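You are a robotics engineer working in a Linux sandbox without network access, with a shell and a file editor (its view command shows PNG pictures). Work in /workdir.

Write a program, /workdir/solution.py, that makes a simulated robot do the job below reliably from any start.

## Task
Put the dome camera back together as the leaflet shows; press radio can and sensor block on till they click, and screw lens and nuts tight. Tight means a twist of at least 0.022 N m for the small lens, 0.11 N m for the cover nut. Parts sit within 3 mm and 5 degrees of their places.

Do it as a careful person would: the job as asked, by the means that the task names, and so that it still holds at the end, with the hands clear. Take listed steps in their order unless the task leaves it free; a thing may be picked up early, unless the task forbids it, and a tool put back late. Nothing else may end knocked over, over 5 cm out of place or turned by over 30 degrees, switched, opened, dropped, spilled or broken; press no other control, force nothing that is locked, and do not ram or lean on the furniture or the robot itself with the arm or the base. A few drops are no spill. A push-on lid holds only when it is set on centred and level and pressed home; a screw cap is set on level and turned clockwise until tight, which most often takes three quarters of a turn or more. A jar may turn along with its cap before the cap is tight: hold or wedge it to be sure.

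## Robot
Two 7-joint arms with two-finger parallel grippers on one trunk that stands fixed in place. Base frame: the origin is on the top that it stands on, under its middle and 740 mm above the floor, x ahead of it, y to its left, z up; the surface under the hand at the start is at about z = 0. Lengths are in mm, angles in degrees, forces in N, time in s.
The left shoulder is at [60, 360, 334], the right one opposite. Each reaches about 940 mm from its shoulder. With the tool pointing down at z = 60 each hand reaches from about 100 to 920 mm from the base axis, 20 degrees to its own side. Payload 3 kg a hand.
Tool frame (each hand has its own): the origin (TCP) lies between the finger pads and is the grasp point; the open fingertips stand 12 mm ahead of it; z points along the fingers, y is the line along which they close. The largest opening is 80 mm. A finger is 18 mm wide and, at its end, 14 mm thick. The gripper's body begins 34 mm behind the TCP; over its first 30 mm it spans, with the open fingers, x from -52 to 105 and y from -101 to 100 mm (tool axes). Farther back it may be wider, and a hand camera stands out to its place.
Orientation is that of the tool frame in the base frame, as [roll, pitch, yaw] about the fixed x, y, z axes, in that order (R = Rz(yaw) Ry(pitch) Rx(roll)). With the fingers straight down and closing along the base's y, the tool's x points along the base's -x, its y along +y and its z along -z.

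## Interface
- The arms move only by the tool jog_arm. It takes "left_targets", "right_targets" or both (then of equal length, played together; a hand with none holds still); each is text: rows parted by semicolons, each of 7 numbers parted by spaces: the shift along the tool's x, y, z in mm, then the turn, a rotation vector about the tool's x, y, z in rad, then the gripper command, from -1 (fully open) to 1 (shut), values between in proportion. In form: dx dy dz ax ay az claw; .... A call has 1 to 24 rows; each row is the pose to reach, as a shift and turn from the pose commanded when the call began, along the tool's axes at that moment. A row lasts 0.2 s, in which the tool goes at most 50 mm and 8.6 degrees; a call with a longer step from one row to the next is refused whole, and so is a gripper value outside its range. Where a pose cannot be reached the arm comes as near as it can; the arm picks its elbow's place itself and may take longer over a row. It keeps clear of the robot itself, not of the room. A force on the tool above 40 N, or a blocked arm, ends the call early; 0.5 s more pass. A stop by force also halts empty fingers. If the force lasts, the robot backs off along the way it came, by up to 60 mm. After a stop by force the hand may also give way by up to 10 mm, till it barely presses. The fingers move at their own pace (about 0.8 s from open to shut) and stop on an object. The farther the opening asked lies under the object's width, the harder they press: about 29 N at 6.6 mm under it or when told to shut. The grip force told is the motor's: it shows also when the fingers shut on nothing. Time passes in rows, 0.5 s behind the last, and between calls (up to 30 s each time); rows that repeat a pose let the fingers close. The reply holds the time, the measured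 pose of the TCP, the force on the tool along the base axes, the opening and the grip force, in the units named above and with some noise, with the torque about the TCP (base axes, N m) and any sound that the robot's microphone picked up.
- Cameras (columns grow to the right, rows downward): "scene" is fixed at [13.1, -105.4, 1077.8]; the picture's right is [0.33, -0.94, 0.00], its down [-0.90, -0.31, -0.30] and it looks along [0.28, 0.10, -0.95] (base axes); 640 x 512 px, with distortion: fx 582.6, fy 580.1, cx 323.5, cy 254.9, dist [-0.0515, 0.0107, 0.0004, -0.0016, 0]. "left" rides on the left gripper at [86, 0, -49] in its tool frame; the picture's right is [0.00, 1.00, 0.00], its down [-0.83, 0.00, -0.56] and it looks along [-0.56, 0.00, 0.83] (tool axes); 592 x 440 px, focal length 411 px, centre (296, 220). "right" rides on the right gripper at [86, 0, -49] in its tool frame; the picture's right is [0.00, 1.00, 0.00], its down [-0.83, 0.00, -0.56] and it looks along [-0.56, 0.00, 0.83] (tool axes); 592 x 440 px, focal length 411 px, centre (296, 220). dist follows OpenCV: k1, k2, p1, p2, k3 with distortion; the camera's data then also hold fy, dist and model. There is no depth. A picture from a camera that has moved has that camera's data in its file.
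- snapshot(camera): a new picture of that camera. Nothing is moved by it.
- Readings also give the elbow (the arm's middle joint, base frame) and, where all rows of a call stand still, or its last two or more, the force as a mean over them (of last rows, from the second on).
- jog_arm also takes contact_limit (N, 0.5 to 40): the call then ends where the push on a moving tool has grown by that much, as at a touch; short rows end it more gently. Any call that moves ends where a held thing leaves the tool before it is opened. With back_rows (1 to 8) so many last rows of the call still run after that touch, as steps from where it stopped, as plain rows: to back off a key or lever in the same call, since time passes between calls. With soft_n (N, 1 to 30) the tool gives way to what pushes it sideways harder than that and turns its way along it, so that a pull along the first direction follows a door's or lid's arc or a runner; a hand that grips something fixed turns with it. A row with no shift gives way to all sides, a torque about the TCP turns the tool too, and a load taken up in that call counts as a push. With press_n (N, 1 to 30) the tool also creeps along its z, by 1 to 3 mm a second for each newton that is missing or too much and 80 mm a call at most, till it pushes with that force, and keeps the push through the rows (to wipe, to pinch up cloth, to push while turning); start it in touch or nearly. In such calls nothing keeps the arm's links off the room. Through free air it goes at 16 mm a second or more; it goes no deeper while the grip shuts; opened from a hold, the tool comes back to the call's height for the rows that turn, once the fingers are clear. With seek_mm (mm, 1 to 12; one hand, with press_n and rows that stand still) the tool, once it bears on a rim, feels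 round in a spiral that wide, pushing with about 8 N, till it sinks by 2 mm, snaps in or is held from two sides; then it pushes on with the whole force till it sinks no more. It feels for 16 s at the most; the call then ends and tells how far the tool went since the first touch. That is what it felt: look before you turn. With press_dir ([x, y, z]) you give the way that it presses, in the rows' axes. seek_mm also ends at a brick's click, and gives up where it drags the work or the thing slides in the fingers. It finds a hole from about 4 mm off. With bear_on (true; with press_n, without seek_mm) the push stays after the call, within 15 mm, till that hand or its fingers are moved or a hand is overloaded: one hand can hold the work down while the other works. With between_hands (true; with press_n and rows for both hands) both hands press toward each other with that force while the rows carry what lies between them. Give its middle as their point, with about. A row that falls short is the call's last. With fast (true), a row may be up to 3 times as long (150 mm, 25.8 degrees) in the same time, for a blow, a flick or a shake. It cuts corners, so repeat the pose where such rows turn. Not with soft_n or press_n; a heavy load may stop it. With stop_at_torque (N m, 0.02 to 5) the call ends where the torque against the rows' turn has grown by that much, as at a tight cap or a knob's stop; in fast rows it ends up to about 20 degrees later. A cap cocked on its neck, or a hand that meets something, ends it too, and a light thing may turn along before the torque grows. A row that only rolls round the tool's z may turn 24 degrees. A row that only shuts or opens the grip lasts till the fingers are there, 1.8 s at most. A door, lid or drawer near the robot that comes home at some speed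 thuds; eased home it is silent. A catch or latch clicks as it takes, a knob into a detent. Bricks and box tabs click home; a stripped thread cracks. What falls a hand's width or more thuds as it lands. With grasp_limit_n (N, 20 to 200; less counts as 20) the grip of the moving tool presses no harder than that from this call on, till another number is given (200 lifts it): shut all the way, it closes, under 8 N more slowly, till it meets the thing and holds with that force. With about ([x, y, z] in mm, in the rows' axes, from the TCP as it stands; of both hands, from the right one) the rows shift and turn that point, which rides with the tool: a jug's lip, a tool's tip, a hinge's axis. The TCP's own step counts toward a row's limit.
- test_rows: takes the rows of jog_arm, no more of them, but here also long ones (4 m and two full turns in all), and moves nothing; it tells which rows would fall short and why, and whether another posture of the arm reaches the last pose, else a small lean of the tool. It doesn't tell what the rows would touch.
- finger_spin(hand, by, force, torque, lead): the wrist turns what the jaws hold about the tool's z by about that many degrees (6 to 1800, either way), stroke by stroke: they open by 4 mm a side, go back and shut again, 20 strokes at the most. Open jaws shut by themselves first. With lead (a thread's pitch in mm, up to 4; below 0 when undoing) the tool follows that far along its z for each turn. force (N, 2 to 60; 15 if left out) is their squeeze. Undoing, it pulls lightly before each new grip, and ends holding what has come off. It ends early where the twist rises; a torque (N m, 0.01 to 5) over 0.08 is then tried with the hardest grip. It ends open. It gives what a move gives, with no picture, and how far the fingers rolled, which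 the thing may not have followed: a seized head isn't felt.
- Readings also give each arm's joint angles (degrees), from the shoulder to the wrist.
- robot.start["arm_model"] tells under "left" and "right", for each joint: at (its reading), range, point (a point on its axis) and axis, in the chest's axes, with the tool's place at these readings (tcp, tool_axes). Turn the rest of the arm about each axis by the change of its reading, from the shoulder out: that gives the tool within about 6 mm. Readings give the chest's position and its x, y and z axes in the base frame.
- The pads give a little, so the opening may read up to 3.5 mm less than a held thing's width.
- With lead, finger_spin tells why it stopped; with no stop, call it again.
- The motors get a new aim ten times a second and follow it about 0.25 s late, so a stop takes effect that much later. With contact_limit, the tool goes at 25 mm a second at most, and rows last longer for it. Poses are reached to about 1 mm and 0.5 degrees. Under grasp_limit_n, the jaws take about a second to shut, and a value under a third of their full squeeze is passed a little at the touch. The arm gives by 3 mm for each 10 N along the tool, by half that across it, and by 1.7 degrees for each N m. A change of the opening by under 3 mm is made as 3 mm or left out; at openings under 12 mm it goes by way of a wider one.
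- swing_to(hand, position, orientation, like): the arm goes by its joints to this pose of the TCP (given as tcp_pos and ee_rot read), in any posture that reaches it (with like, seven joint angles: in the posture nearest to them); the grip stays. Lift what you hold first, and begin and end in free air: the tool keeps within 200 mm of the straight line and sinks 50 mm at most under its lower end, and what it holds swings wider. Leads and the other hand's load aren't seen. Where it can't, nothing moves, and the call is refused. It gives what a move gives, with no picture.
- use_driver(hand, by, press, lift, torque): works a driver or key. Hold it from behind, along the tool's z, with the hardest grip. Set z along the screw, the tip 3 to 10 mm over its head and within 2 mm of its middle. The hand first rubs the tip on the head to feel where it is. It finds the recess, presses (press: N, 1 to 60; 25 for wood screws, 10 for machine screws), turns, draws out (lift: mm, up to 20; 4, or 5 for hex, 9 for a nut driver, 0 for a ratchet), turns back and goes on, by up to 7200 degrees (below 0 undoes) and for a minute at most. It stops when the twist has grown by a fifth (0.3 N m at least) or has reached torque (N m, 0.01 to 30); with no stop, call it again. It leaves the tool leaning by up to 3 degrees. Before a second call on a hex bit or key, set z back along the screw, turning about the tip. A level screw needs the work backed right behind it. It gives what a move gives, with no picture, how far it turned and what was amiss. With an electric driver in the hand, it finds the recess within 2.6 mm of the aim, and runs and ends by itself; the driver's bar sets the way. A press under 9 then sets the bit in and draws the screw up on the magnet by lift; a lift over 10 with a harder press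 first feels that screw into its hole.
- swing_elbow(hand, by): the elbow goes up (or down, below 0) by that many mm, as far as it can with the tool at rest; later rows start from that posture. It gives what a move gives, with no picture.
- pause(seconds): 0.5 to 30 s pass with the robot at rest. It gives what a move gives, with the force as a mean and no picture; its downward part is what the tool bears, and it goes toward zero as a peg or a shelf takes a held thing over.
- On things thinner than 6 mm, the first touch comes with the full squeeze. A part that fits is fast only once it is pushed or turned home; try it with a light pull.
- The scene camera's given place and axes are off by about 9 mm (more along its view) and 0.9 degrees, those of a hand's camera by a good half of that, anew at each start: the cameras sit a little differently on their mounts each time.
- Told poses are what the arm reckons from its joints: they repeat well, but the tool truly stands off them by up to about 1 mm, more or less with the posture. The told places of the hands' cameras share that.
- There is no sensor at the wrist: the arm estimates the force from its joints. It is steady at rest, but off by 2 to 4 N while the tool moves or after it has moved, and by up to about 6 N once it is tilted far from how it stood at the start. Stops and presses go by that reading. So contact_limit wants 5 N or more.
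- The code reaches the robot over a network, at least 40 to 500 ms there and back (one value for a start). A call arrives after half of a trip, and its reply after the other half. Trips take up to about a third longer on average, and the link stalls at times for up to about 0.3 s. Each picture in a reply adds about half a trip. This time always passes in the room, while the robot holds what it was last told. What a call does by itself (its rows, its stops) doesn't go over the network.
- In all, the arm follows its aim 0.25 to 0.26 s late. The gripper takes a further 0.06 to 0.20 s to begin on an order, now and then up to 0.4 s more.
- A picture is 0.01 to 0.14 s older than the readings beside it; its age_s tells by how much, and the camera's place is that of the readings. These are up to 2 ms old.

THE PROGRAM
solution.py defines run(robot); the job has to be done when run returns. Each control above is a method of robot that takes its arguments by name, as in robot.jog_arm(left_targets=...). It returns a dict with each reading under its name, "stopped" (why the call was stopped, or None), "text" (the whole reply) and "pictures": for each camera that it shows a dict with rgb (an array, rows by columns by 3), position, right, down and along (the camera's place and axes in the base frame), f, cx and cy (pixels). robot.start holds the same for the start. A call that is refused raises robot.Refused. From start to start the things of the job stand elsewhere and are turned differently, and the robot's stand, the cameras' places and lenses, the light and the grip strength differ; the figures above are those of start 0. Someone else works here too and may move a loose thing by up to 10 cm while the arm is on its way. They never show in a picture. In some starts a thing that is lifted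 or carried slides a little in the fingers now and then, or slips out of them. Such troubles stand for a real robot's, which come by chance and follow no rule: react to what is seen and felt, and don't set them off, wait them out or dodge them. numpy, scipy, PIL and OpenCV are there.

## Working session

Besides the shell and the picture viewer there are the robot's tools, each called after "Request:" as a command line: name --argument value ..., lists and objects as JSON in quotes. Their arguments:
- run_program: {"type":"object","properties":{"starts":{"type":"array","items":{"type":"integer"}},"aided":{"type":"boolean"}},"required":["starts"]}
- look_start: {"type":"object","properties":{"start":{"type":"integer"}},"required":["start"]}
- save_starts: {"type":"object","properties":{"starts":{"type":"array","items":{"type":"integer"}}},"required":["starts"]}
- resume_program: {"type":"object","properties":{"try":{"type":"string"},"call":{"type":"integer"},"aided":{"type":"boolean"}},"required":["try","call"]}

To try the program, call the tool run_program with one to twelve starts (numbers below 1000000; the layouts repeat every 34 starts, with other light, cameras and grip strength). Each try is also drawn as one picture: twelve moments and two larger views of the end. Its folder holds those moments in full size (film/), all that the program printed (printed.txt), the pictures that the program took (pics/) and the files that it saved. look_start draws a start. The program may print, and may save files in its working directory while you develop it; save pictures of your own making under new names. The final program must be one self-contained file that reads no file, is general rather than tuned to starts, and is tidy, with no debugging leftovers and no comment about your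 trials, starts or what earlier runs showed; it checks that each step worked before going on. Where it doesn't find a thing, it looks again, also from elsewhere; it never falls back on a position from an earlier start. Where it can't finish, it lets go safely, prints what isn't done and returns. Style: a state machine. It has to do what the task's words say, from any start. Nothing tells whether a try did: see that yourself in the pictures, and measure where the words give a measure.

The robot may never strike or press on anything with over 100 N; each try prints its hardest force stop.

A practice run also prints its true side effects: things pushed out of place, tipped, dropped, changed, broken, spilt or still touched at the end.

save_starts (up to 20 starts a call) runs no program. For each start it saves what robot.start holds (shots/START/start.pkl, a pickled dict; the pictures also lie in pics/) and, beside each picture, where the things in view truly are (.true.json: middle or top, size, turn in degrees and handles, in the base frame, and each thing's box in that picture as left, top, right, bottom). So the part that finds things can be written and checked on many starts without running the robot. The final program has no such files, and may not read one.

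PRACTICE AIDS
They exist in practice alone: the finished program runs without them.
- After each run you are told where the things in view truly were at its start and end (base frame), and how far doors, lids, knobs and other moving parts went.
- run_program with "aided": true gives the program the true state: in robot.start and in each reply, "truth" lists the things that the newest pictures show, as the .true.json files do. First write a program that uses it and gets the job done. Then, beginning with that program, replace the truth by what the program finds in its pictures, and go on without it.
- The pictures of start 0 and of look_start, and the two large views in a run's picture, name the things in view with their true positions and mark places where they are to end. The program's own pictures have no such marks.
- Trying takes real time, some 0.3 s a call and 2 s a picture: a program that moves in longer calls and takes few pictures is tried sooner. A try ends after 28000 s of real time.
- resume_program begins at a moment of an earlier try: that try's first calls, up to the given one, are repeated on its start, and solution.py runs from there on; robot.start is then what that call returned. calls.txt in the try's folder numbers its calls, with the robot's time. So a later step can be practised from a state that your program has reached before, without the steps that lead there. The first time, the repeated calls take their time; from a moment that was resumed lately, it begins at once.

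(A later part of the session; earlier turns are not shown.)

```bash
cd /workdir; cat src/c_shapes.py src/d_view.py
```

```text
# ---------------------------------------------------------------- shapes

# An edge point is a row: position, direction, tone (1 if brighter on its left seen from above, -1 if darker, else 0).

def circle(x, y, z, r, step, tone=0):
    angles = np.linspace(0, 2 * np.pi, max(12, 4 * round(1.5 * r / step)), endpoint=False)
    c, s, zero = np.cos(angles), np.sin(angles), np.zeros_like(angles)
    return np.stack([x + r * c, y + r * s, zero + z, -s, c, zero, zero + tone], 1)


def line(a, b, step, tone=0):
    a, b = np.array(a, float), np.array(b, float)
    count = max(1, round(norm(b - a) / step) - 1)
    rows = np.tile([*a, *unit(b - a), tone], (count, 1))
    rows[:, :3] += np.arange(1, count + 1)[:, None] * (b - a) / (count + 1)
    return rows


def slab_span(start, rate, low, high):
    """The stretch of each ray start + t * rate that lies between low and high."""
    rate = np.where(np.abs(rate) < 1e-9, 1e-9, rate)
    a, b = (low - start) / rate, (high - start) / rate
    return np.minimum(a, b), np.maximum(a, b)


class Piece:
    """An upright extrusion. rims names the edges that show; top and wall name the colours of its faces.

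    A shape is a list of pieces. A piece of no height is a mark on a face, and a clear one hides nothing.
    """

    def __init__(self, z0, z1, rims="top foot side", tone=0, top=None, wall=None, clear=False):
        self.z0, self.z1, self.rims, self.tone = z0, z1, rims.split(), tone
        self.top, self.wall, self.solid = top, wall, z1 > z0
        self.opaque = self.solid and not clear

    def levels(self):
        return [(z, up) for z, up, name in ((self.z1, 1, "top"), (self.z0, -1, "foot")) if name in self.rims]

    def distance(self, points):
        across = self.distance_across(points[..., :2])
        along = np.maximum(self.z0 - points[..., 2], points[..., 2] - self.z1)
        return np.hypot(np.maximum(across, 0), np.maximum(along, 0)) + np.minimum(np.maximum(across, along), 0)

    def skin(self, step):
        """Points over the piece's outer wall."""
        heights = np.linspace(self.z0, self.z1, 2 + int((self.z1 - self.z0) / step))
        return np.vstack([self.loop(1.0, z, step) for z in heights])

    def patches(self, step):
        """(colour, points) pairs on the faces."""
        top = [self.loop(share, self.z1 + 0.1, step) for share in (0.35, 0.65)]
        wall = [self.loop(1.02, self.z0 + share * (self.z1 - self.z0), step) for share in (0.35, 0.65)]
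        return [(colour, np.vstack(points)) for colour, points in ((self.top, top), (self.wall, wall)) if colour]


class Round(Piece):
    """A cylinder, hollow if it has a bore."""

    def __init__(self, r, z0, z1, bore=0.0, at=(0, 0), **options):
        super().__init__(z0, z1, **options)
        self.r, self.bore, self.at = r, bore, np.array(at, float)

    def loop(self, share, z, step):
        return circle(*self.at, z, self.bore + share * (self.r - self.bore), step)[:, :3]

    def distance_across(self, points):
        radius = norm(points - self.at)
        return np.maximum(radius - self.r, self.bore - radius) if self.bore else radius - self.r

    def edges(self, eye, step):
        rows = [circle(*self.at, z, r, step, self.tone * up * out)
                for z, up in self.levels() for r, out in ((self.r, 1), (self.bore, -1)) if r]
        away = eye[:2] - self.at
        if "side" in self.rims and norm(away) > 1.02 * self.r:
            for sign in (-1, 1):
                angle = math.atan2(away[1], away[0]) + sign * math.acos(self.r / norm(away))
                x, y = self.at + self.r * vec(math.cos(angle), math.sin(angle))
                rows.append(line((x, y, self.z0), (x, y, self.z1), step))
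        return rows

    def _span(self, start, ray, r):
        p, d = start[:, :2] - self.at, ray[:, :2]
        a, b = dot(d, d) + 1e-12, dot(p, d)
        root = np.sqrt(np.maximum(b * b - a * (dot(p, p) - r * r), 0))
        return (-b - root) / a, (-b + root) / a

    def hides(self, start, ray):
        near, far = slab_span(start[:, 2], ray[:, 2], self.z0 + 0.05, self.z1 - 0.05)
        enter, leave = self._span(start, ray, self.r - 0.05)
        near, far = np.maximum(np.maximum(near, enter), 0), np.minimum(far, leave)
        inside = np.maximum(far - near, 0)
        if self.bore:
            enter, leave = self._span(start, ray, self.bore + 0.05)
            inside -= np.maximum(np.minimum(far, leave) - np.maximum(near, enter), 0)
        return inside > 0.01


class Prism(Piece):
    """A prism over a convex outline (counter-clockwise)."""

    def __init__(self, outline, z0, z1, **options):
        super().__init__(z0, z1, **options)
        self.outline = np.array(outline, float)
        self.sides = list(zip(self.outline, np.roll(self.outline, -1, 0)))
        self.normals = unit(np.array([(b[1] - a[1], a[0] - b[0]) for a, b in self.sides]))
        self.offsets = dot(self.outline, self.normals)

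    def loop(self, share, z, step):
        middle = self.outline.mean(0)
        rim = np.vstack([np.linspace(a, b, 1 + int(share * norm(b - a) / step), endpoint=False) for a, b in self.sides])
        return np.c_[middle + share * (rim - middle), np.full(len(rim), z)]

    def distance_across(self, points):
        beyond = points @ self.normals.T - self.offsets
        return np.maximum(beyond.max(-1), norm(np.maximum(beyond, 0)) if len(self.sides) == 4 else -1e9)

    def edges(self, eye, step):
        rows = [line((*a, z), (*b, z), step, self.tone * up) for z, up in self.levels() for a, b in self.sides]
        if "side" in self.rims:
            rows += [line((*a, self.z0), (*a, self.z1), step) for a in self.outline]
        return rows

    def hides(self, start, ray):
        near, far = slab_span(start[:, 2], ray[:, 2], self.z0 + 0.05, self.z1 - 0.05)
        enter, leave = slab_span(start[:, :2] @ self.normals.T, ray[:, :2] @ self.normals.T, -1e4, self.offsets - 0.05)
        return np.minimum(far, leave.min(1)) - np.maximum(np.maximum(near, enter.max(1)), 0) > 0.01


def box(length, width, z0, z1, at=(0, 0), **options):
    corners = [(at[0] + i * length / 2, at[1] + j * width / 2) for i, j in ((1, 1), (-1, 1), (-1, -1), (1, -1))]
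    return Prism(corners, z0, z1, **options)


def ring_mark(r, z, **options):
    return Round(r, z, z, rims="top", **options)


def box_mark(length, width, z, **options):
    return box(length, width, z, z, rims="top", **options)


def hidden_by(shape, points, eye):
    rays = unit(eye - points)
    hidden = np.zeros(len(points), bool)
    for piece in shape:
        if piece.opaque:
            hidden |= piece.hides(points, rays)
    return hidden


def distance_to(shape, points):
    return np.min([piece.distance(points) for piece in shape if piece.solid], 0)


def skin_of(shape, step):
    return np.vstack([piece.skin(step) for piece in shape if piece.solid])


def finger_shape(gap):
    return [box(19, depth, z0, z1, at=(0, side * (gap / 2 + inner + depth / 2)))
            for side in (-1, 1) for inner, depth, z0, z1 in ((0, 15, -8, 12.5), (6, 22, -34, -8))]


# ---------------------------------------------------------------- pictures and edge fitting

# Hues as (log red/green, log blue/green) under white light.
HUES = {"mat": [(-0.31, -0.19), (-0.2, -0.26), (-0.45, -0.24)], "table": [(0.23, -0.32), (0.33, -0.5)],
        "grey": [(0, 0), (0.06, -0.04), (0, 0.12)], "blue": [(-0.45, 0.8), (-0.15, 0.45)],
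        "orange": [(0.65, -1.2), (0.55, -0.8), (0.8, -1.6)], "brass": [(0.25, -1.1), (0.15, -0.8), (0.3, -1.6)],
        "red": [(0.95, 0.0), (0.5, 0.0)], "teal": [(-1.0, 0.05), (-0.6, 0.05)], "green": [(-0.8, -0.55), (-0.5, -0.5)],
        "violet": [(0.2, 0.75)]}
EDGE_BINS = 16


class View:
    """One picture of a hand's camera with the poses that belong to it."""

    def __init__(self, picture, tool, mount, gap, cast=(0, 0)):
        self.image = picture["rgb"].astype(np.float32)
        self.soft = cv2.GaussianBlur(self.image, (0, 0), 0.7)
        self.f, self.centre = float(picture["f"]), vec(picture["cx"], picture["cy"])
        self.tool, self.camera, self.fingers, self.cast = tool, tool * mount, finger_shape(gap), cast

    @cached_property
    def chroma(self):
        level = np.log(cv2.GaussianBlur(self.image, (0, 0), 1.1) + 4)
        return level[..., ::2] - level[..., 1:2]

    @cached_property
    def colours(self):
        """For each colour's name, how far each pixel is of that colour."""
        u, v = (self.chroma[..., i] - np.float32(self.cast[i]) for i in range(2))
        far = {name: np.min([np.hypot(u - a, v - b) for a, b in hues], 0) for name, hues in HUES.items()}
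        nearest = np.min(list(far.values()), 0)
        maps = {name: np.clip(1 - (value - nearest) / 0.08, 0, 1) for name, value in far.items()}
        ground = np.float32(np.maximum(maps["mat"], maps["table"]) == 1) + 1e-3
        level = np.log(self.soft.mean(2) + 4)
        level -= cv2.blur(level * ground, (71, 71)) / cv2.blur(ground, (71, 71))
        maps["dark"] = np.maximum(maps["grey"] * np.clip(1 - 4 * level, 0, 1), np.clip(-2.0 - 4 * level, 0, 1))
        maps["light"] = maps["grey"] * np.clip(1 + 4 * level, 0, 1)
        maps["hole"] = np.maximum(np.maximum(maps["mat"], maps["table"]), maps["dark"])
        return maps

    @cached_property
    def edge_maps(self):
        """For each direction, how clear an edge near each pixel is that runs across it: unsigned, rising, falling."""
        scale = 1 / (8 * (cv2.blur(self.soft.mean(2), (7, 7)) + 25))[..., None]
        gx, gy = cv2.Sobel(self.soft, -1, 1, 0) * scale, cv2.Sobel(self.soft, -1, 0, 1) * scale
        xx, xy, yy, bright_x, bright_y = dot(gx, gx), dot(gx, gy), dot(gy, gy), gx.sum(2), gy.sum(2)
        maps = []
        for angle in np.arange(EDGE_BINS // 2) * 2 * math.pi / EDGE_BINS:
            c, s = math.cos(angle), math.sin(angle)
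            across = np.abs(c * c * xx + 2 * c * s * xy + s * s * yy)
            clear = edge_weight(np.sqrt(across) - 1.2 * np.sqrt(np.abs(xx + yy - across)))
            rising = c * bright_x + s * bright_y > 0
            maps.append([cv2.GaussianBlur(m, (0, 0), 0.7) for m in (clear, clear * rising, clear * ~rising)])
        return maps

    def pixels(self, in_camera):
        return in_camera[..., :2] / np.maximum(in_camera[..., 2:], 1.0) * self.f + self.centre

    def project(self, points):
        return self.pixels(self.camera.inv()(points))

    def on_level(self, pixels, z):
        """Where the rays through these pixels meet the level z."""
        pixels = np.asarray(pixels, float)
        rays = np.concatenate([(pixels - self.centre) / self.f, np.ones((*pixels.shape[:-1], 1))], -1) @ self.camera.R.T
        return self.camera.p + rays * ((z - self.camera.p[2]) / np.minimum(rays[..., 2:], -1e-3))

    def sample(self, pixels, image=None):
        spots = pixels.reshape(-1, 2).astype(np.float32)
        padded = np.zeros((-(-max(len(spots), 1) // 1024) * 1024, 2), np.float32)
        padded[:len(spots)] = spots
        values = cv2.remap(self.soft if image is None else image, padded.reshape(-1, 1024, 2), None,
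                           cv2.INTER_LINEAR, borderMode=cv2.BORDER_REPLICATE)
        return values.reshape(len(padded), -1)[:len(spots)].reshape(*pixels.shape[:-1], -1)

    def shows(self, points, others=(), border=4):
        """Which points lie in the picture and are not behind the fingers or the other (shape, pose) pairs."""
        local = self.camera.inv()(points)
        pixels, size = self.pixels(local), self.image.shape[1::-1]
        seen = (local[:, 2] > 20) & (pixels > border).all(1) & (pixels < vec(*size) - 1 - border).all(1)
        for shape, pose in ((self.fingers, self.tool), *others):
            back = pose.inv()
            seen &= ~hidden_by(shape, back(points), back(self.camera.p))
        return seen

    def outline(self, shape, pose, others=(), spacing=4.0):
        """Visible edge points of a shape with their directions, in the shape's own axes."""
        eye = pose.inv()(self.camera.p)
        step = spacing * norm(eye) / self.f
        rows = np.vstack([row for piece in shape for row in piece.edges(eye, step)])
        return rows[self.shows(pose(rows[:, :3]), others) & ~hidden_by(shape, rows[:, :3], eye)]

    def patches(self, shape, pose, others=()):
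        """(colour, pixel) for visible points on the shape's coloured faces."""
        eye = pose.inv()(self.camera.p)
        found = []
        for colour, points in [pair for piece in shape for pair in piece.patches(7 * norm(eye) / self.f)]:
            seen = self.shows(pose(points), others) & ~hidden_by(shape, points, eye)
            found += [(colour, pixel) for pixel in self.project(pose(points[seen]))]
        return found

    def sweep(self, samples, reach):
        """Mean of (map, pixel) samples for each shift of the pixels by up to reach."""
        total, (height, width) = np.zeros((2 * reach + 1,) * 2, np.float32), self.image.shape[:2]
        for image, (u, v) in samples:
            u, v = round(u) - reach, round(v) - reach
            patch = image[max(v, 0):min(v + len(total), height), max(u, 0):min(u + len(total), width)]
            total[max(-v, 0):max(-v, 0) + patch.shape[0], max(-u, 0):max(-u, 0) + patch.shape[1]] += patch
        return total / max(len(samples), 1)

    def likeness(self, shape, pose, reach, others=()):
        """How well edges and colours agree with the shape, for each shift of it in the picture by up to reach."""
        rows = self.outline(shape, pose, others, spacing=5.0)
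        spots, _, across = self.edge_frames(rows, self.camera.inv() * pose)
        bins = np.round(np.arctan2(across[:, 1], across[:, 0]) * EDGE_BINS / (2 * np.pi)).astype(int) % EDGE_BINS
        tones = (rows[:, 6] * np.where(bins < EDGE_BINS // 2, 1, -1)).astype(int)
        edges = [(self.edge_maps[b % (EDGE_BINS // 2)][t], spot) for b, t, spot in zip(bins, tones, spots.tolist())]
        colours = [(self.colours[colour], pixel.tolist()) for colour, pixel in self.patches(shape, pose, others)]
        return self.sweep(edges, reach) * (0.15 + 0.85 * self.sweep(colours, reach)) * min(1.0, len(rows) / 12)

    def search(self, shape, pose, reach, others=()):
        """The best likeness within reach pixels, and the pose slid level to there."""
        likeness = self.likeness(shape, pose, reach, others)
        row, column = np.unravel_index(likeness.argmax(), likeness.shape)
        spot = self.on_level(self.project(pose.p) + (column - reach, row - reach), pose.p[2])
        return float(likeness.max()), Pose(spot, pose.R)

    def edge_frames(self, rows, in_camera):
        """Pixels of edge points, and unit vectors along and across the edges."""
        spots = self.pixels(in_camera(rows[:, :3]))
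        along = unit(self.pixels(in_camera(rows[:, :3] + 0.05 * rows[:, 3:6])) - spots)
        return spots, along, along[:, ::-1] * (1, -1)

    def match(self, spots, along, across, tone, reach):
        """Offset across each edge to the best step in colour, and that step's contrast."""
        offsets = np.arange(-reach - 1, reach + 1.01, 0.5)
        strip = (spots[:, None, None] + offsets[:, None, None] * across[:, None, None]
                 + vec(-1.3, 0, 1.3)[:, None] * along[:, None, None])
        profile = self.sample(strip).mean(2)
        change = profile[:, 2:] - profile[:, :-2]
        slope = norm(change) * (change.sum(-1) * tone[:, None] >= 0) / (profile.mean((1, 2))[:, None] + 25)
        before, middle, after = slope[:, :-2], slope[:, 1:-1], slope[:, 2:]
        offsets = offsets[2:-2]
        merit = np.sqrt(middle) * ((middle >= before) & (middle >= after)) * np.exp(-(offsets / reach) ** 2)
        rows, best = np.arange(len(spots)), merit.argmax(1)
        a, b, c = before[rows, best], middle[rows, best], after[rows, best]
        shift = np.clip(0.5 * (a - c) / np.minimum(a - 2 * b + c, -1e-9), -0.5, 0.5)
        return offsets[best] + 0.5 * shift, b * (merit[rows, best] > 0)


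def edge_weight(contrast):
    return np.clip((contrast - 0.02) / 0.08, 0, 1)


def fit_edges(shape, views, placed, spread, reaches, others=()):
    """Parameters x that lay the shape's edges on the pictures; placed(x, view) gives (shape pose, camera pose).

    Also returns the share of the edge points that found a clear edge close by, and their number.
    """
    x, support, count = np.zeros(len(spread)), 0.0, 0
    prior = np.diag(1 / np.asarray(spread, float) ** 2)

    def in_camera(values, view):
        pose, camera = placed(values, view)
        return camera.inv() * pose

    for reach in reaches:
        slopes, offsets, weights = [], [], []
        for view in views:
            pose, view.camera = placed(x, view)
            rows = view.outline(shape, pose, others)
            if len(rows) < 6:
                continue
            spots, along, across = view.edge_frames(rows, in_camera(x, view))
            offset, contrast = view.match(spots, along, across, rows[:, 6], reach)
            moved = [view.pixels(in_camera(x + step, view)(rows[:, :3])) for step in 1e-4 * np.eye(len(x))]
            slopes.append(dot(np.array(moved) - spots, across).T / 1e-4)
            offsets.append(offset)
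            weights.append(edge_weight(contrast))
        if not slopes:
            return x, 0.0, 0
        J, offset, weight = np.vstack(slopes), np.concatenate(offsets), np.concatenate(weights)
        step = np.zeros_like(x)
        for scale in (reach, reach / 2, reach / 3, reach / 4):
            trust = weight / (1 + ((offset - J @ step) / scale) ** 2) ** 2
            step = np.linalg.solve((J.T * trust) @ J + prior, (J.T * trust) @ offset - prior @ x)
        x = x + step
        support, count = float(np.mean(weight * (np.abs(offset - J @ step) < 1.0))), len(offset)
    return x, support, count


class Fit:
    """A shape's pose as fitted to pictures, moving only within spread (3 shifts in mm, 3 turns in degrees)."""

    def __init__(self, shape, views, guess, spread, reaches=(5, 3, 2), others=(), axes=None):
        axes = np.eye(3) if axes is None else axes
        spread = np.array(spread, float) * np.repeat([1, math.pi / 180], 3)
        free = spread > 0

        def pose_at(x):
            step = np.zeros(6)
            step[free] = x
            return guess.nudged(np.r_[axes @ step[:3], axes @ step[3:]])

        x, self.support, self.count = fit_edges(shape, views, lambda x, view: (pose_at(x), view.camera),
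                                                spread[free], reaches, others)
        self.pose = pose_at(x)
```

```bash
cd /workdir; cat src/e_parts.py src/f_room.py
```

```text
# ---------------------------------------------------------------- the kit

MAT_TOP = 8.0
STUDS = ((61, 0), (-35, 50), (-35, -50))


class Kind:
    """A kind of part, standing on z = 0.

    symmetry is the turn after which it looks the same (0 if round). It is gripped by the section of its shape
    given as (length, width, z0, z1), with the fingertips at the height tips; jaws lists the closing directions
    that suit its place. perch is the height of the kit's holder for it.
    """

    def __init__(self, name, hue, symmetry, shape, section=None, tips=0.0, jaws=(0, 90), perch=0.0, tumbles=True):
        self.name, self.hue, self.symmetry, self.shape = name, hue, symmetry, shape
        self.section, self.tips, self.jaws, self.perch, self.tumbles = section, tips, jaws, perch, tumbles
        self.skin = skin_of(shape, 5.0)
        self.height, self.radius = self.skin[:, 2].max(), norm(self.skin[:, :2]).max()
        self.middle = vec(0, 0, self.height / 2)

    def resting(self, R, xy, level):
        """The pose with these axes that has its middle over xy and its lowest point at level."""
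        return Pose(np.r_[(xy[:2] - (R @ self.middle)[:2]), level - (self.skin @ R[2]).min()], R)

    def attitudes(self, fallen):
        """Ways to stand upright, or else to lie on a side or upside down."""
        def spun(R, period):
            return [turn(Z, yaw) @ R for yaw in np.arange(0, period or 1, min(15, 300 / self.radius))]

        if not fallen:
            return spun(np.eye(3), self.symmetry)
        sides = [turn(X, 90) @ turn(Z, roll) for roll in range(0, self.symmetry or 1, 90)] if self.tumbles else []
        return [R for side in sides for R in spun(side, 360)] + spun(turn(X, 180), self.symmetry)


BASE = Kind("dome base", "grey", 360, [
    Round(78, 0, 13.6, bore=70, rims=""), Round(72.7, 13.6, 16, bore=70, rims=""),
    Round(70, 0, 6, rims="", top="grey"),
    ring_mark(78, 13.6, tone=1), ring_mark(72.7, 13.6, tone=-1), ring_mark(70, 16, tone=1), ring_mark(70, 6, tone=1),
    *[Round(2.5, 6, 59, at=at, rims="foot side") for at in STUDS], *[ring_mark(1.5, 60, at=at) for at in STUDS],
    Round(16.6, 6, 10.5, bore=14.5, at=(-38, 0), rims="top foot", tone=1),
    box_mark(34.8, 22.9, 9.5, at=(14, -36), tone=1), box_mark(31.5, 19.5, 9.5, at=(14, -36), tone=-1),
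    *[box(1.65, 22.9, 6, 9.5, at=(14 + side * 16.6, -36), rims="") for side in (-1, 1)],
    *[box(34.8, 1.7, 6, 9.5, at=(14, -36 + side * 10.6), rims="") for side in (-1, 1)],
    Round(4.7, 6, 8.5, at=(14, 2), tone=1), Round(2.5, 8.5, 14, at=(14, 2), tone=1),
    Round(3.4, 6, 8.5, at=(14, 38), tone=1), Round(1.25, 8.5, 14, at=(14, 38), tone=1),
    box(21.3, 7.4, 6, 8.5, at=(14, 20), rims="top foot", tone=1)])
BASE_RIM = BASE.shape[:7]

SPEAKER = Kind("loudspeaker", "grey", 0, [
    Round(14, 0, 11.2, rims="side"), ring_mark(14, 11.2, tone=1), Round(12.3, 11.2, 12.1, rims="top", tone=-1, top="dark")],
    (27.5, 27.5, 0, 11), tips=5.7)
DESICCANT = Kind("desiccant block", "orange", 180, [box(29.8, 17.8, 0, 11.8, top="orange", wall="orange")],
                 (30, 18, 0, 12), tips=5)
POWER = Kind("power board", "blue", 360, [
    box(48, 30, 0, 1.6, rims="top", top="blue"), box(15.8, 17.8, 1.6, 12.7),
    box(19, 6.8, 1.6, 12.9, rims="top", tone=-1, top="dark"),
    *[Round(4, 12.7, 12.7, at=(0, side * 6.2), rims="", top="brass") for side in (-1, 1)],
    ring_mark(2.9, 1.6, at=(-18, 0), top="hole"), ring_mark(1.6, 1.6, at=(18, 0))],
    (19, 18, 2, 13), tips=4, jaws=(90,), tumbles=False)
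SPACER = Kind("brass spacer", "brass", 0, [
    Round(6.3, 0, 20, bore=3, rims="", top="brass", wall="brass"), Round(6.3, 0, 20, clear=True),
    ring_mark(3.5, 20, tone=-1), ring_mark(3.2, 0, tone=1)], (12.7, 12.7, 4, 20), tips=12.5)
MAINBOARD = Kind("mainboard", "green", 360, [
    Prism([(68, 3), (39.5, 31.5), (25.2, 43.5), (8.7, 49.6), (-36.9, 58), (-42.1, 53.2), (-50.3, 0),
           (-42.1, -53.2), (-36.9, -58), (8.7, -49.6), (25.2, -43.5), (39.5, -31.5), (68, -3)],
          0, 1.6, rims="top", top="green"),
    box(19.6, 19.6, 1.6, 10.8, tone=-1, wall="dark"), box_mark(12.5, 12.5, 10.8, tone=1),
    box(6, 12, 1.6, 6.6, at=(-39, 0), tone=1), *[ring_mark(2.9, 1.6, at=at, tone=-1) for at in STUDS]],
    (19.8, 19.8, 2, 11), tips=3.2, perch=6.4, tumbles=False)
BLOCK = Kind("sensor block", "teal", 90, [box(27.9, 27.9, 0, 13.8, top="teal", wall="teal"), Round(6, 13.8, 20, top="dark")],
             (28, 28, 0, 14), tips=3.5)
CAN = Kind("radio can", "grey", 180, [box(17.8, 11.8, 0, 12.8, rims="foot side"), box_mark(17.8, 11.8, 12.8, tone=1, top="light")],
           (18, 12, 0, 13), tips=3.5)
LENS = Kind("small lens", "grey", 0, [
    Round(8.9, 0, 17.5, wall="dark"), ring_mark(7.6, 18, tone=1), ring_mark(6.4, 18, tone=-1, top="violet")],
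    (18, 18, 0, 18), tips=5)
RING = Kind("infrared ring", "red", 30, [
    Round(20.8, 0, 6.2, bore=10, top="red", wall="red"),
    *[ring_mark(1.6, 7.5, at=(turn(Z, angle) @ X)[:2] * 17.5, tone=1) for angle in range(0, 360, 30)]],
    (42, 42, 0, 6), tips=-1, jaws=(0, 15), perch=6.6, tumbles=False)
HOOD = Kind("lens hood", "grey", 0, [
    Round(13.9, 0, 8.7, clear=True), Round(13.9, 0, 8.7, bore=9.6, rims="", top="grey", wall="dark"),
    ring_mark(10.1, 8.7, tone=-1)], (28, 28, 0, 9), tips=2.8)
LINER = Kind("black liner", "grey", 0, [
    Round(29.2, 0, 14.1, clear=True), Round(29.2, 0, 14.1, bore=21.9, rims="", wall="dark"),
    Round(24.6, 14.1, 22.2, bore=21.9, rims="top side", top="dark")], (49.4, 49.4, 14, 22), tips=15.5)
BUBBLE = Kind("clear bubble", "grey", 0, [
    Round(29.8, 0, 2, bore=25.7, rims="top", tone=1, top="grey"),
    *[Round(r, z0, z1, rims="", clear=True) for r, z0, z1 in ((27, 2, 22), (25, 22, 30), (19, 30, 36), (12, 36, 39))]],
    (54, 54, 2, 16), tips=4, tumbles=False)
COVER = Kind("dome cover", "grey", 360, [
    Round(77.9, 0, 34.2, rims="foot side", clear=True), Round(77.9, 0, 34.2, bore=27.5, rims="", top="grey"),
    ring_mark(77.9, 34.2, tone=1), Round(29.8, 34.2, 43.9, bore=27.5, wall="dark"),
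    *[ring_mark(3, 34.2, at=at, tone=-1) for at in STUDS]],
    (59.6, 59.6, 34, 44), tips=35.7, jaws=range(0, 180, 15), tumbles=False)
NUT = Kind("cover nut", "grey", 0, [
    Round(7, 0, 3.2, rims="foot side"), Round(9.8, 3.2, 14.1, top="grey"),
    ring_mark(2.7, 14.1, tone=-1, top="hole"), ring_mark(2.7, 0, tone=1)], (19.8, 19.8, 3, 14), tips=4.5)
PEG = Kind("holder peg", "grey", 0, [Round(8, 0, 4, rims="top", tone=1, top="light")], tumbles=False)
KINDS = (SPEAKER, DESICCANT, POWER, SPACER, MAINBOARD, BLOCK, CAN, LENS, RING, HOOD, LINER, BUBBLE, COVER, NUT)


class Thing:
    """A part in the room; score tells how surely it was recognised."""

    def __init__(self, kind, pose, score=1.0):
        self.kind, self.pose, self.score = kind, pose, score

    @property
    def middle(self):
        return self.pose(self.kind.middle)

    @property
    def body(self):
        return self.kind.shape, self.pose


class Step:
    """One part's place on its host. It begins to engage entry mm above that place; fixing is how it is made fast."""

    def __init__(self, kind, host, place, entry, fixing=None):
        self.kind, self.host, self.place, self.entry, self.fixing = kind, host, place, entry, fixing


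STEPS = [
    Step(SPEAKER, BASE, flat(-38, 0, 6), 4.5),
    Step(DESICCANT, BASE, flat(14, -36, 6), 3.5),
    Step(POWER, BASE, flat(14, 20, 8.5, 90), 6.5),
    *[Step(SPACER, BASE, flat(*at, 6), 54) for at in STUDS],
    Step(MAINBOARD, BASE, flat(0, 0, 26), 34),
    Step(BLOCK, MAINBOARD, flat(0, 0, 1.6), 9.2, "click"),
    Step(CAN, MAINBOARD, flat(-39, 0, 1.6, 90), 5, "click"),
    Step(LENS, BLOCK, flat(0, 0, 13.8), 6.2, "screw"),
    Step(RING, LENS, flat(0, 0, 0), 18),
    Step(HOOD, LENS, flat(0, 0, 6.2), 12),
    Step(LINER, MAINBOARD, flat(0, 0, 1.6), 32),
    Step(BUBBLE, LINER, flat(0, 0, 14.1), 18),
    Step(COVER, BASE, flat(0, 0, 13.6), 68),
    *[Step(NUT, COVER, flat(*at, 34.2), 12.2, "screw") for at in STUDS]]


# ---------------------------------------------------------------- the room

# Fixed to the robot's stand: the camera post with its bracket, and the feet of the arms.
STAND = [Round(52, 0, 46), box(190, 62, 40, 104, at=(-15, 0)),
         *[box(188, 186, 0, 20, at=(-6, y)) for y in (-360, 360)],
         *[box(150, 150, 0, 70, at=(-20, y)) for y in (-360, 360)],
         *[Round(r, 0, z, at=(60, y)) for r, z in ((76, 40), (68, 100), (60, 300)) for y in (-360, 360)]]
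# Fixed to the kit board, about the dome base: the board itself and its holders.
MAT = [box(330, 810, -MAT_TOP, 0, at=(55, 0))]
HOLDERS = [box(24, 26, 0, 5, at=(-55, 130)), Round(8, 0, 11, at=(-55, -135)), Round(8, 0, 4, at=(10, -135))]


class Room:
    """What the arms have to keep clear of: furniture, the parts fitted so far and the loose ones."""

    def __init__(self):
        self.board = None
        self.fitted, self.loose = [], []

    def level(self, point):
        return MAT_TOP * float(MAT[0].distance_across(self.board.inv()(point)[:2]) < 0)

    def ceiling(self):
        """The height that clears all parts."""
        return max([68.0] + [thing.pose.p[2] + thing.kind.height for thing in self.fitted]) if self.board else 290.0

    def furniture_distance(self, points):
        z = points[..., 2]
        post = np.hypot(points[..., 0] + 0.2 * np.maximum(z - 100, 0), points[..., 1]) - 24
        distances = [post, distance_to(STAND[:2], points)]
        if self.board:
            x, y, _ = np.moveaxis(self.board.inv()(points), -1, 0)
            leaflet = np.maximum.reduce([(229 - x) * 0.878 + z * 0.479, np.abs(y) - 213, z - 268])
            distances += [leaflet, y + 640, 435 - x]
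        return np.min(distances, 0)

    def clearance(self, points, without=None):
        """How far the nearest of the points is from the table and all that stands on it, up to 10 mm."""
        nearest = min(10.0, points[:, 2].min(), self.furniture_distance(points).min())
        low = points[points[:, 2] < self.ceiling() + 10]
        bodies = [(STAND[2:], Pose()), (MAT + HOLDERS, self.board)]
        bodies += [thing.body for thing in self.fitted + self.loose if thing is not without and len(low)
                   and norm(low[:, :2] - thing.middle[:2]).min() < thing.kind.radius + 20]
        for shape, pose in bodies if len(low) else ():
            nearest = min(nearest, distance_to(shape, pose.inv()(low)).min())
        return nearest

    def open_ground(self, points):
        """Which points lie on the table, off the stand and the leaflet."""
        x, y, _ = self.board.inv()(points).T
        return ((x > -375) & (x < 420) & (np.abs(y) < 640) & ((x < 229) | (np.abs(y) > 215))
                & (distance_to(STAND, points * (1, 1, 0) + Z) > 3))


# ---------------------------------------------------------------- recognising parts

def hue_peaks(kind, view):
    """Pixels where a patch of the kind's colour and size lies on bare ground, best first."""
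    centre = view.on_level(view.centre, MAT_TOP + kind.height / 2)
    size = max(3, round(0.8 * kind.radius * view.f / norm(centre - view.camera.p))) | 1
    own = view.colours[kind.hue] if kind.hue != "grey" else np.maximum.reduce(
        [view.colours[name] for name in ("grey", "dark", "violet")])
    own = own[::2, ::2]
    inner, outer = cv2.blur(own, (size, size)), cv2.blur(own, (2 * size + 1,) * 2)
    response = cv2.GaussianBlur(np.sqrt(np.maximum(inner, 0)) * (1 - (4 * outer - inner) / 3), (0, 0), size / 6)
    rows, columns = np.nonzero((response >= cv2.dilate(response, np.ones((size, size)))) & (response > 0.3))
    order = np.argsort(-response[rows, columns])
    return 2.0 * np.c_[columns, rows][order]


def crossing(views, points):
    """The point nearest to the rays from each view through its point."""
    weights = [np.eye(3) - 0.999 * np.outer(ray, ray) for ray in (unit(p - v.camera.p) for v, p in zip(views, points))]
    return np.linalg.solve(sum(weights), sum(w @ p for w, p in zip(weights, points)))


def match(kind, views, R, middle, reach, others):
    """(likeness, pose) of the kind with these axes, with its middle sought within reach mm in each view."""
    pose = Pose(middle - R @ kind.middle, R)
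    found = [view.search(kind.shape, pose, round(reach * view.f / norm(middle - view.camera.p)) + 2, others)
             for view in views]
    return np.mean([score for score, _ in found]), Pose(crossing(views, [p.p for _, p in found]), R)


def likeness_of(kind, views, pose, others):
    return float(np.mean([view.likeness(kind.shape, pose, 0, others)[0, 0] for view in views]))


def laid_level(kind, view, pose, level):
    """The pose set square on the level, slid along the view's ray."""
    axis = np.abs(pose.R[2]).argmax() if kind.symmetry else 2
    up = pose.R[:, axis] * np.sign(pose.R[2, axis])
    wanted = Z if kind.symmetry or up[2] > 0.7 else unit(up * (1, 1, 0))
    R = cv2.Rodrigues(unit(np.cross(up, wanted)) * math.acos(np.clip(up @ wanted, -1, 1)))[0] @ pose.R
    height = kind.resting(R, pose.p, level)(kind.middle)[2]
    return kind.resting(R, view.on_level(view.project(pose(kind.middle)), height), level)


def recognise(kind, views, spot, level, reach, others=(), fallen=False, tilted=False):
    """The best Thing of this kind near the spot: upright, or else also fallen over, or also tilted."""
    seeds = kind.attitudes(False) + (kind.attitudes(True) if fallen else [])
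    found = sorted((match(kind, views, R, kind.resting(R, spot, level)(kind.middle), reach, others) for R in seeds),
                   key=lambda pair: -pair[0])
    things = []
    for score, pose in found[:3 if fallen or kind.symmetry == 360 else 1]:
        for angle in (24, 12, 12) if tilted else ():
            nearby = [match(kind, views, turn(axis, side * angle) @ pose.R, pose(kind.middle), 4, others)
                      for axis in (X, Y, Z, unit(X + Y), unit(X - Y)) for side in (-1, 1)]
            score, pose = max([(score, pose), *nearby], key=lambda pair: pair[0])
        spread = (2, 2, 2, 8, 8, 8) if tilted else (2, 2, 0, 0, 0, 6)
        pose = Fit(kind.shape, views, pose, spread, (4, 3, 2), others).pose
        things.append(Thing(kind, pose, likeness_of(kind, views, pose, others)))
    return max(things, key=lambda thing: thing.score)
```

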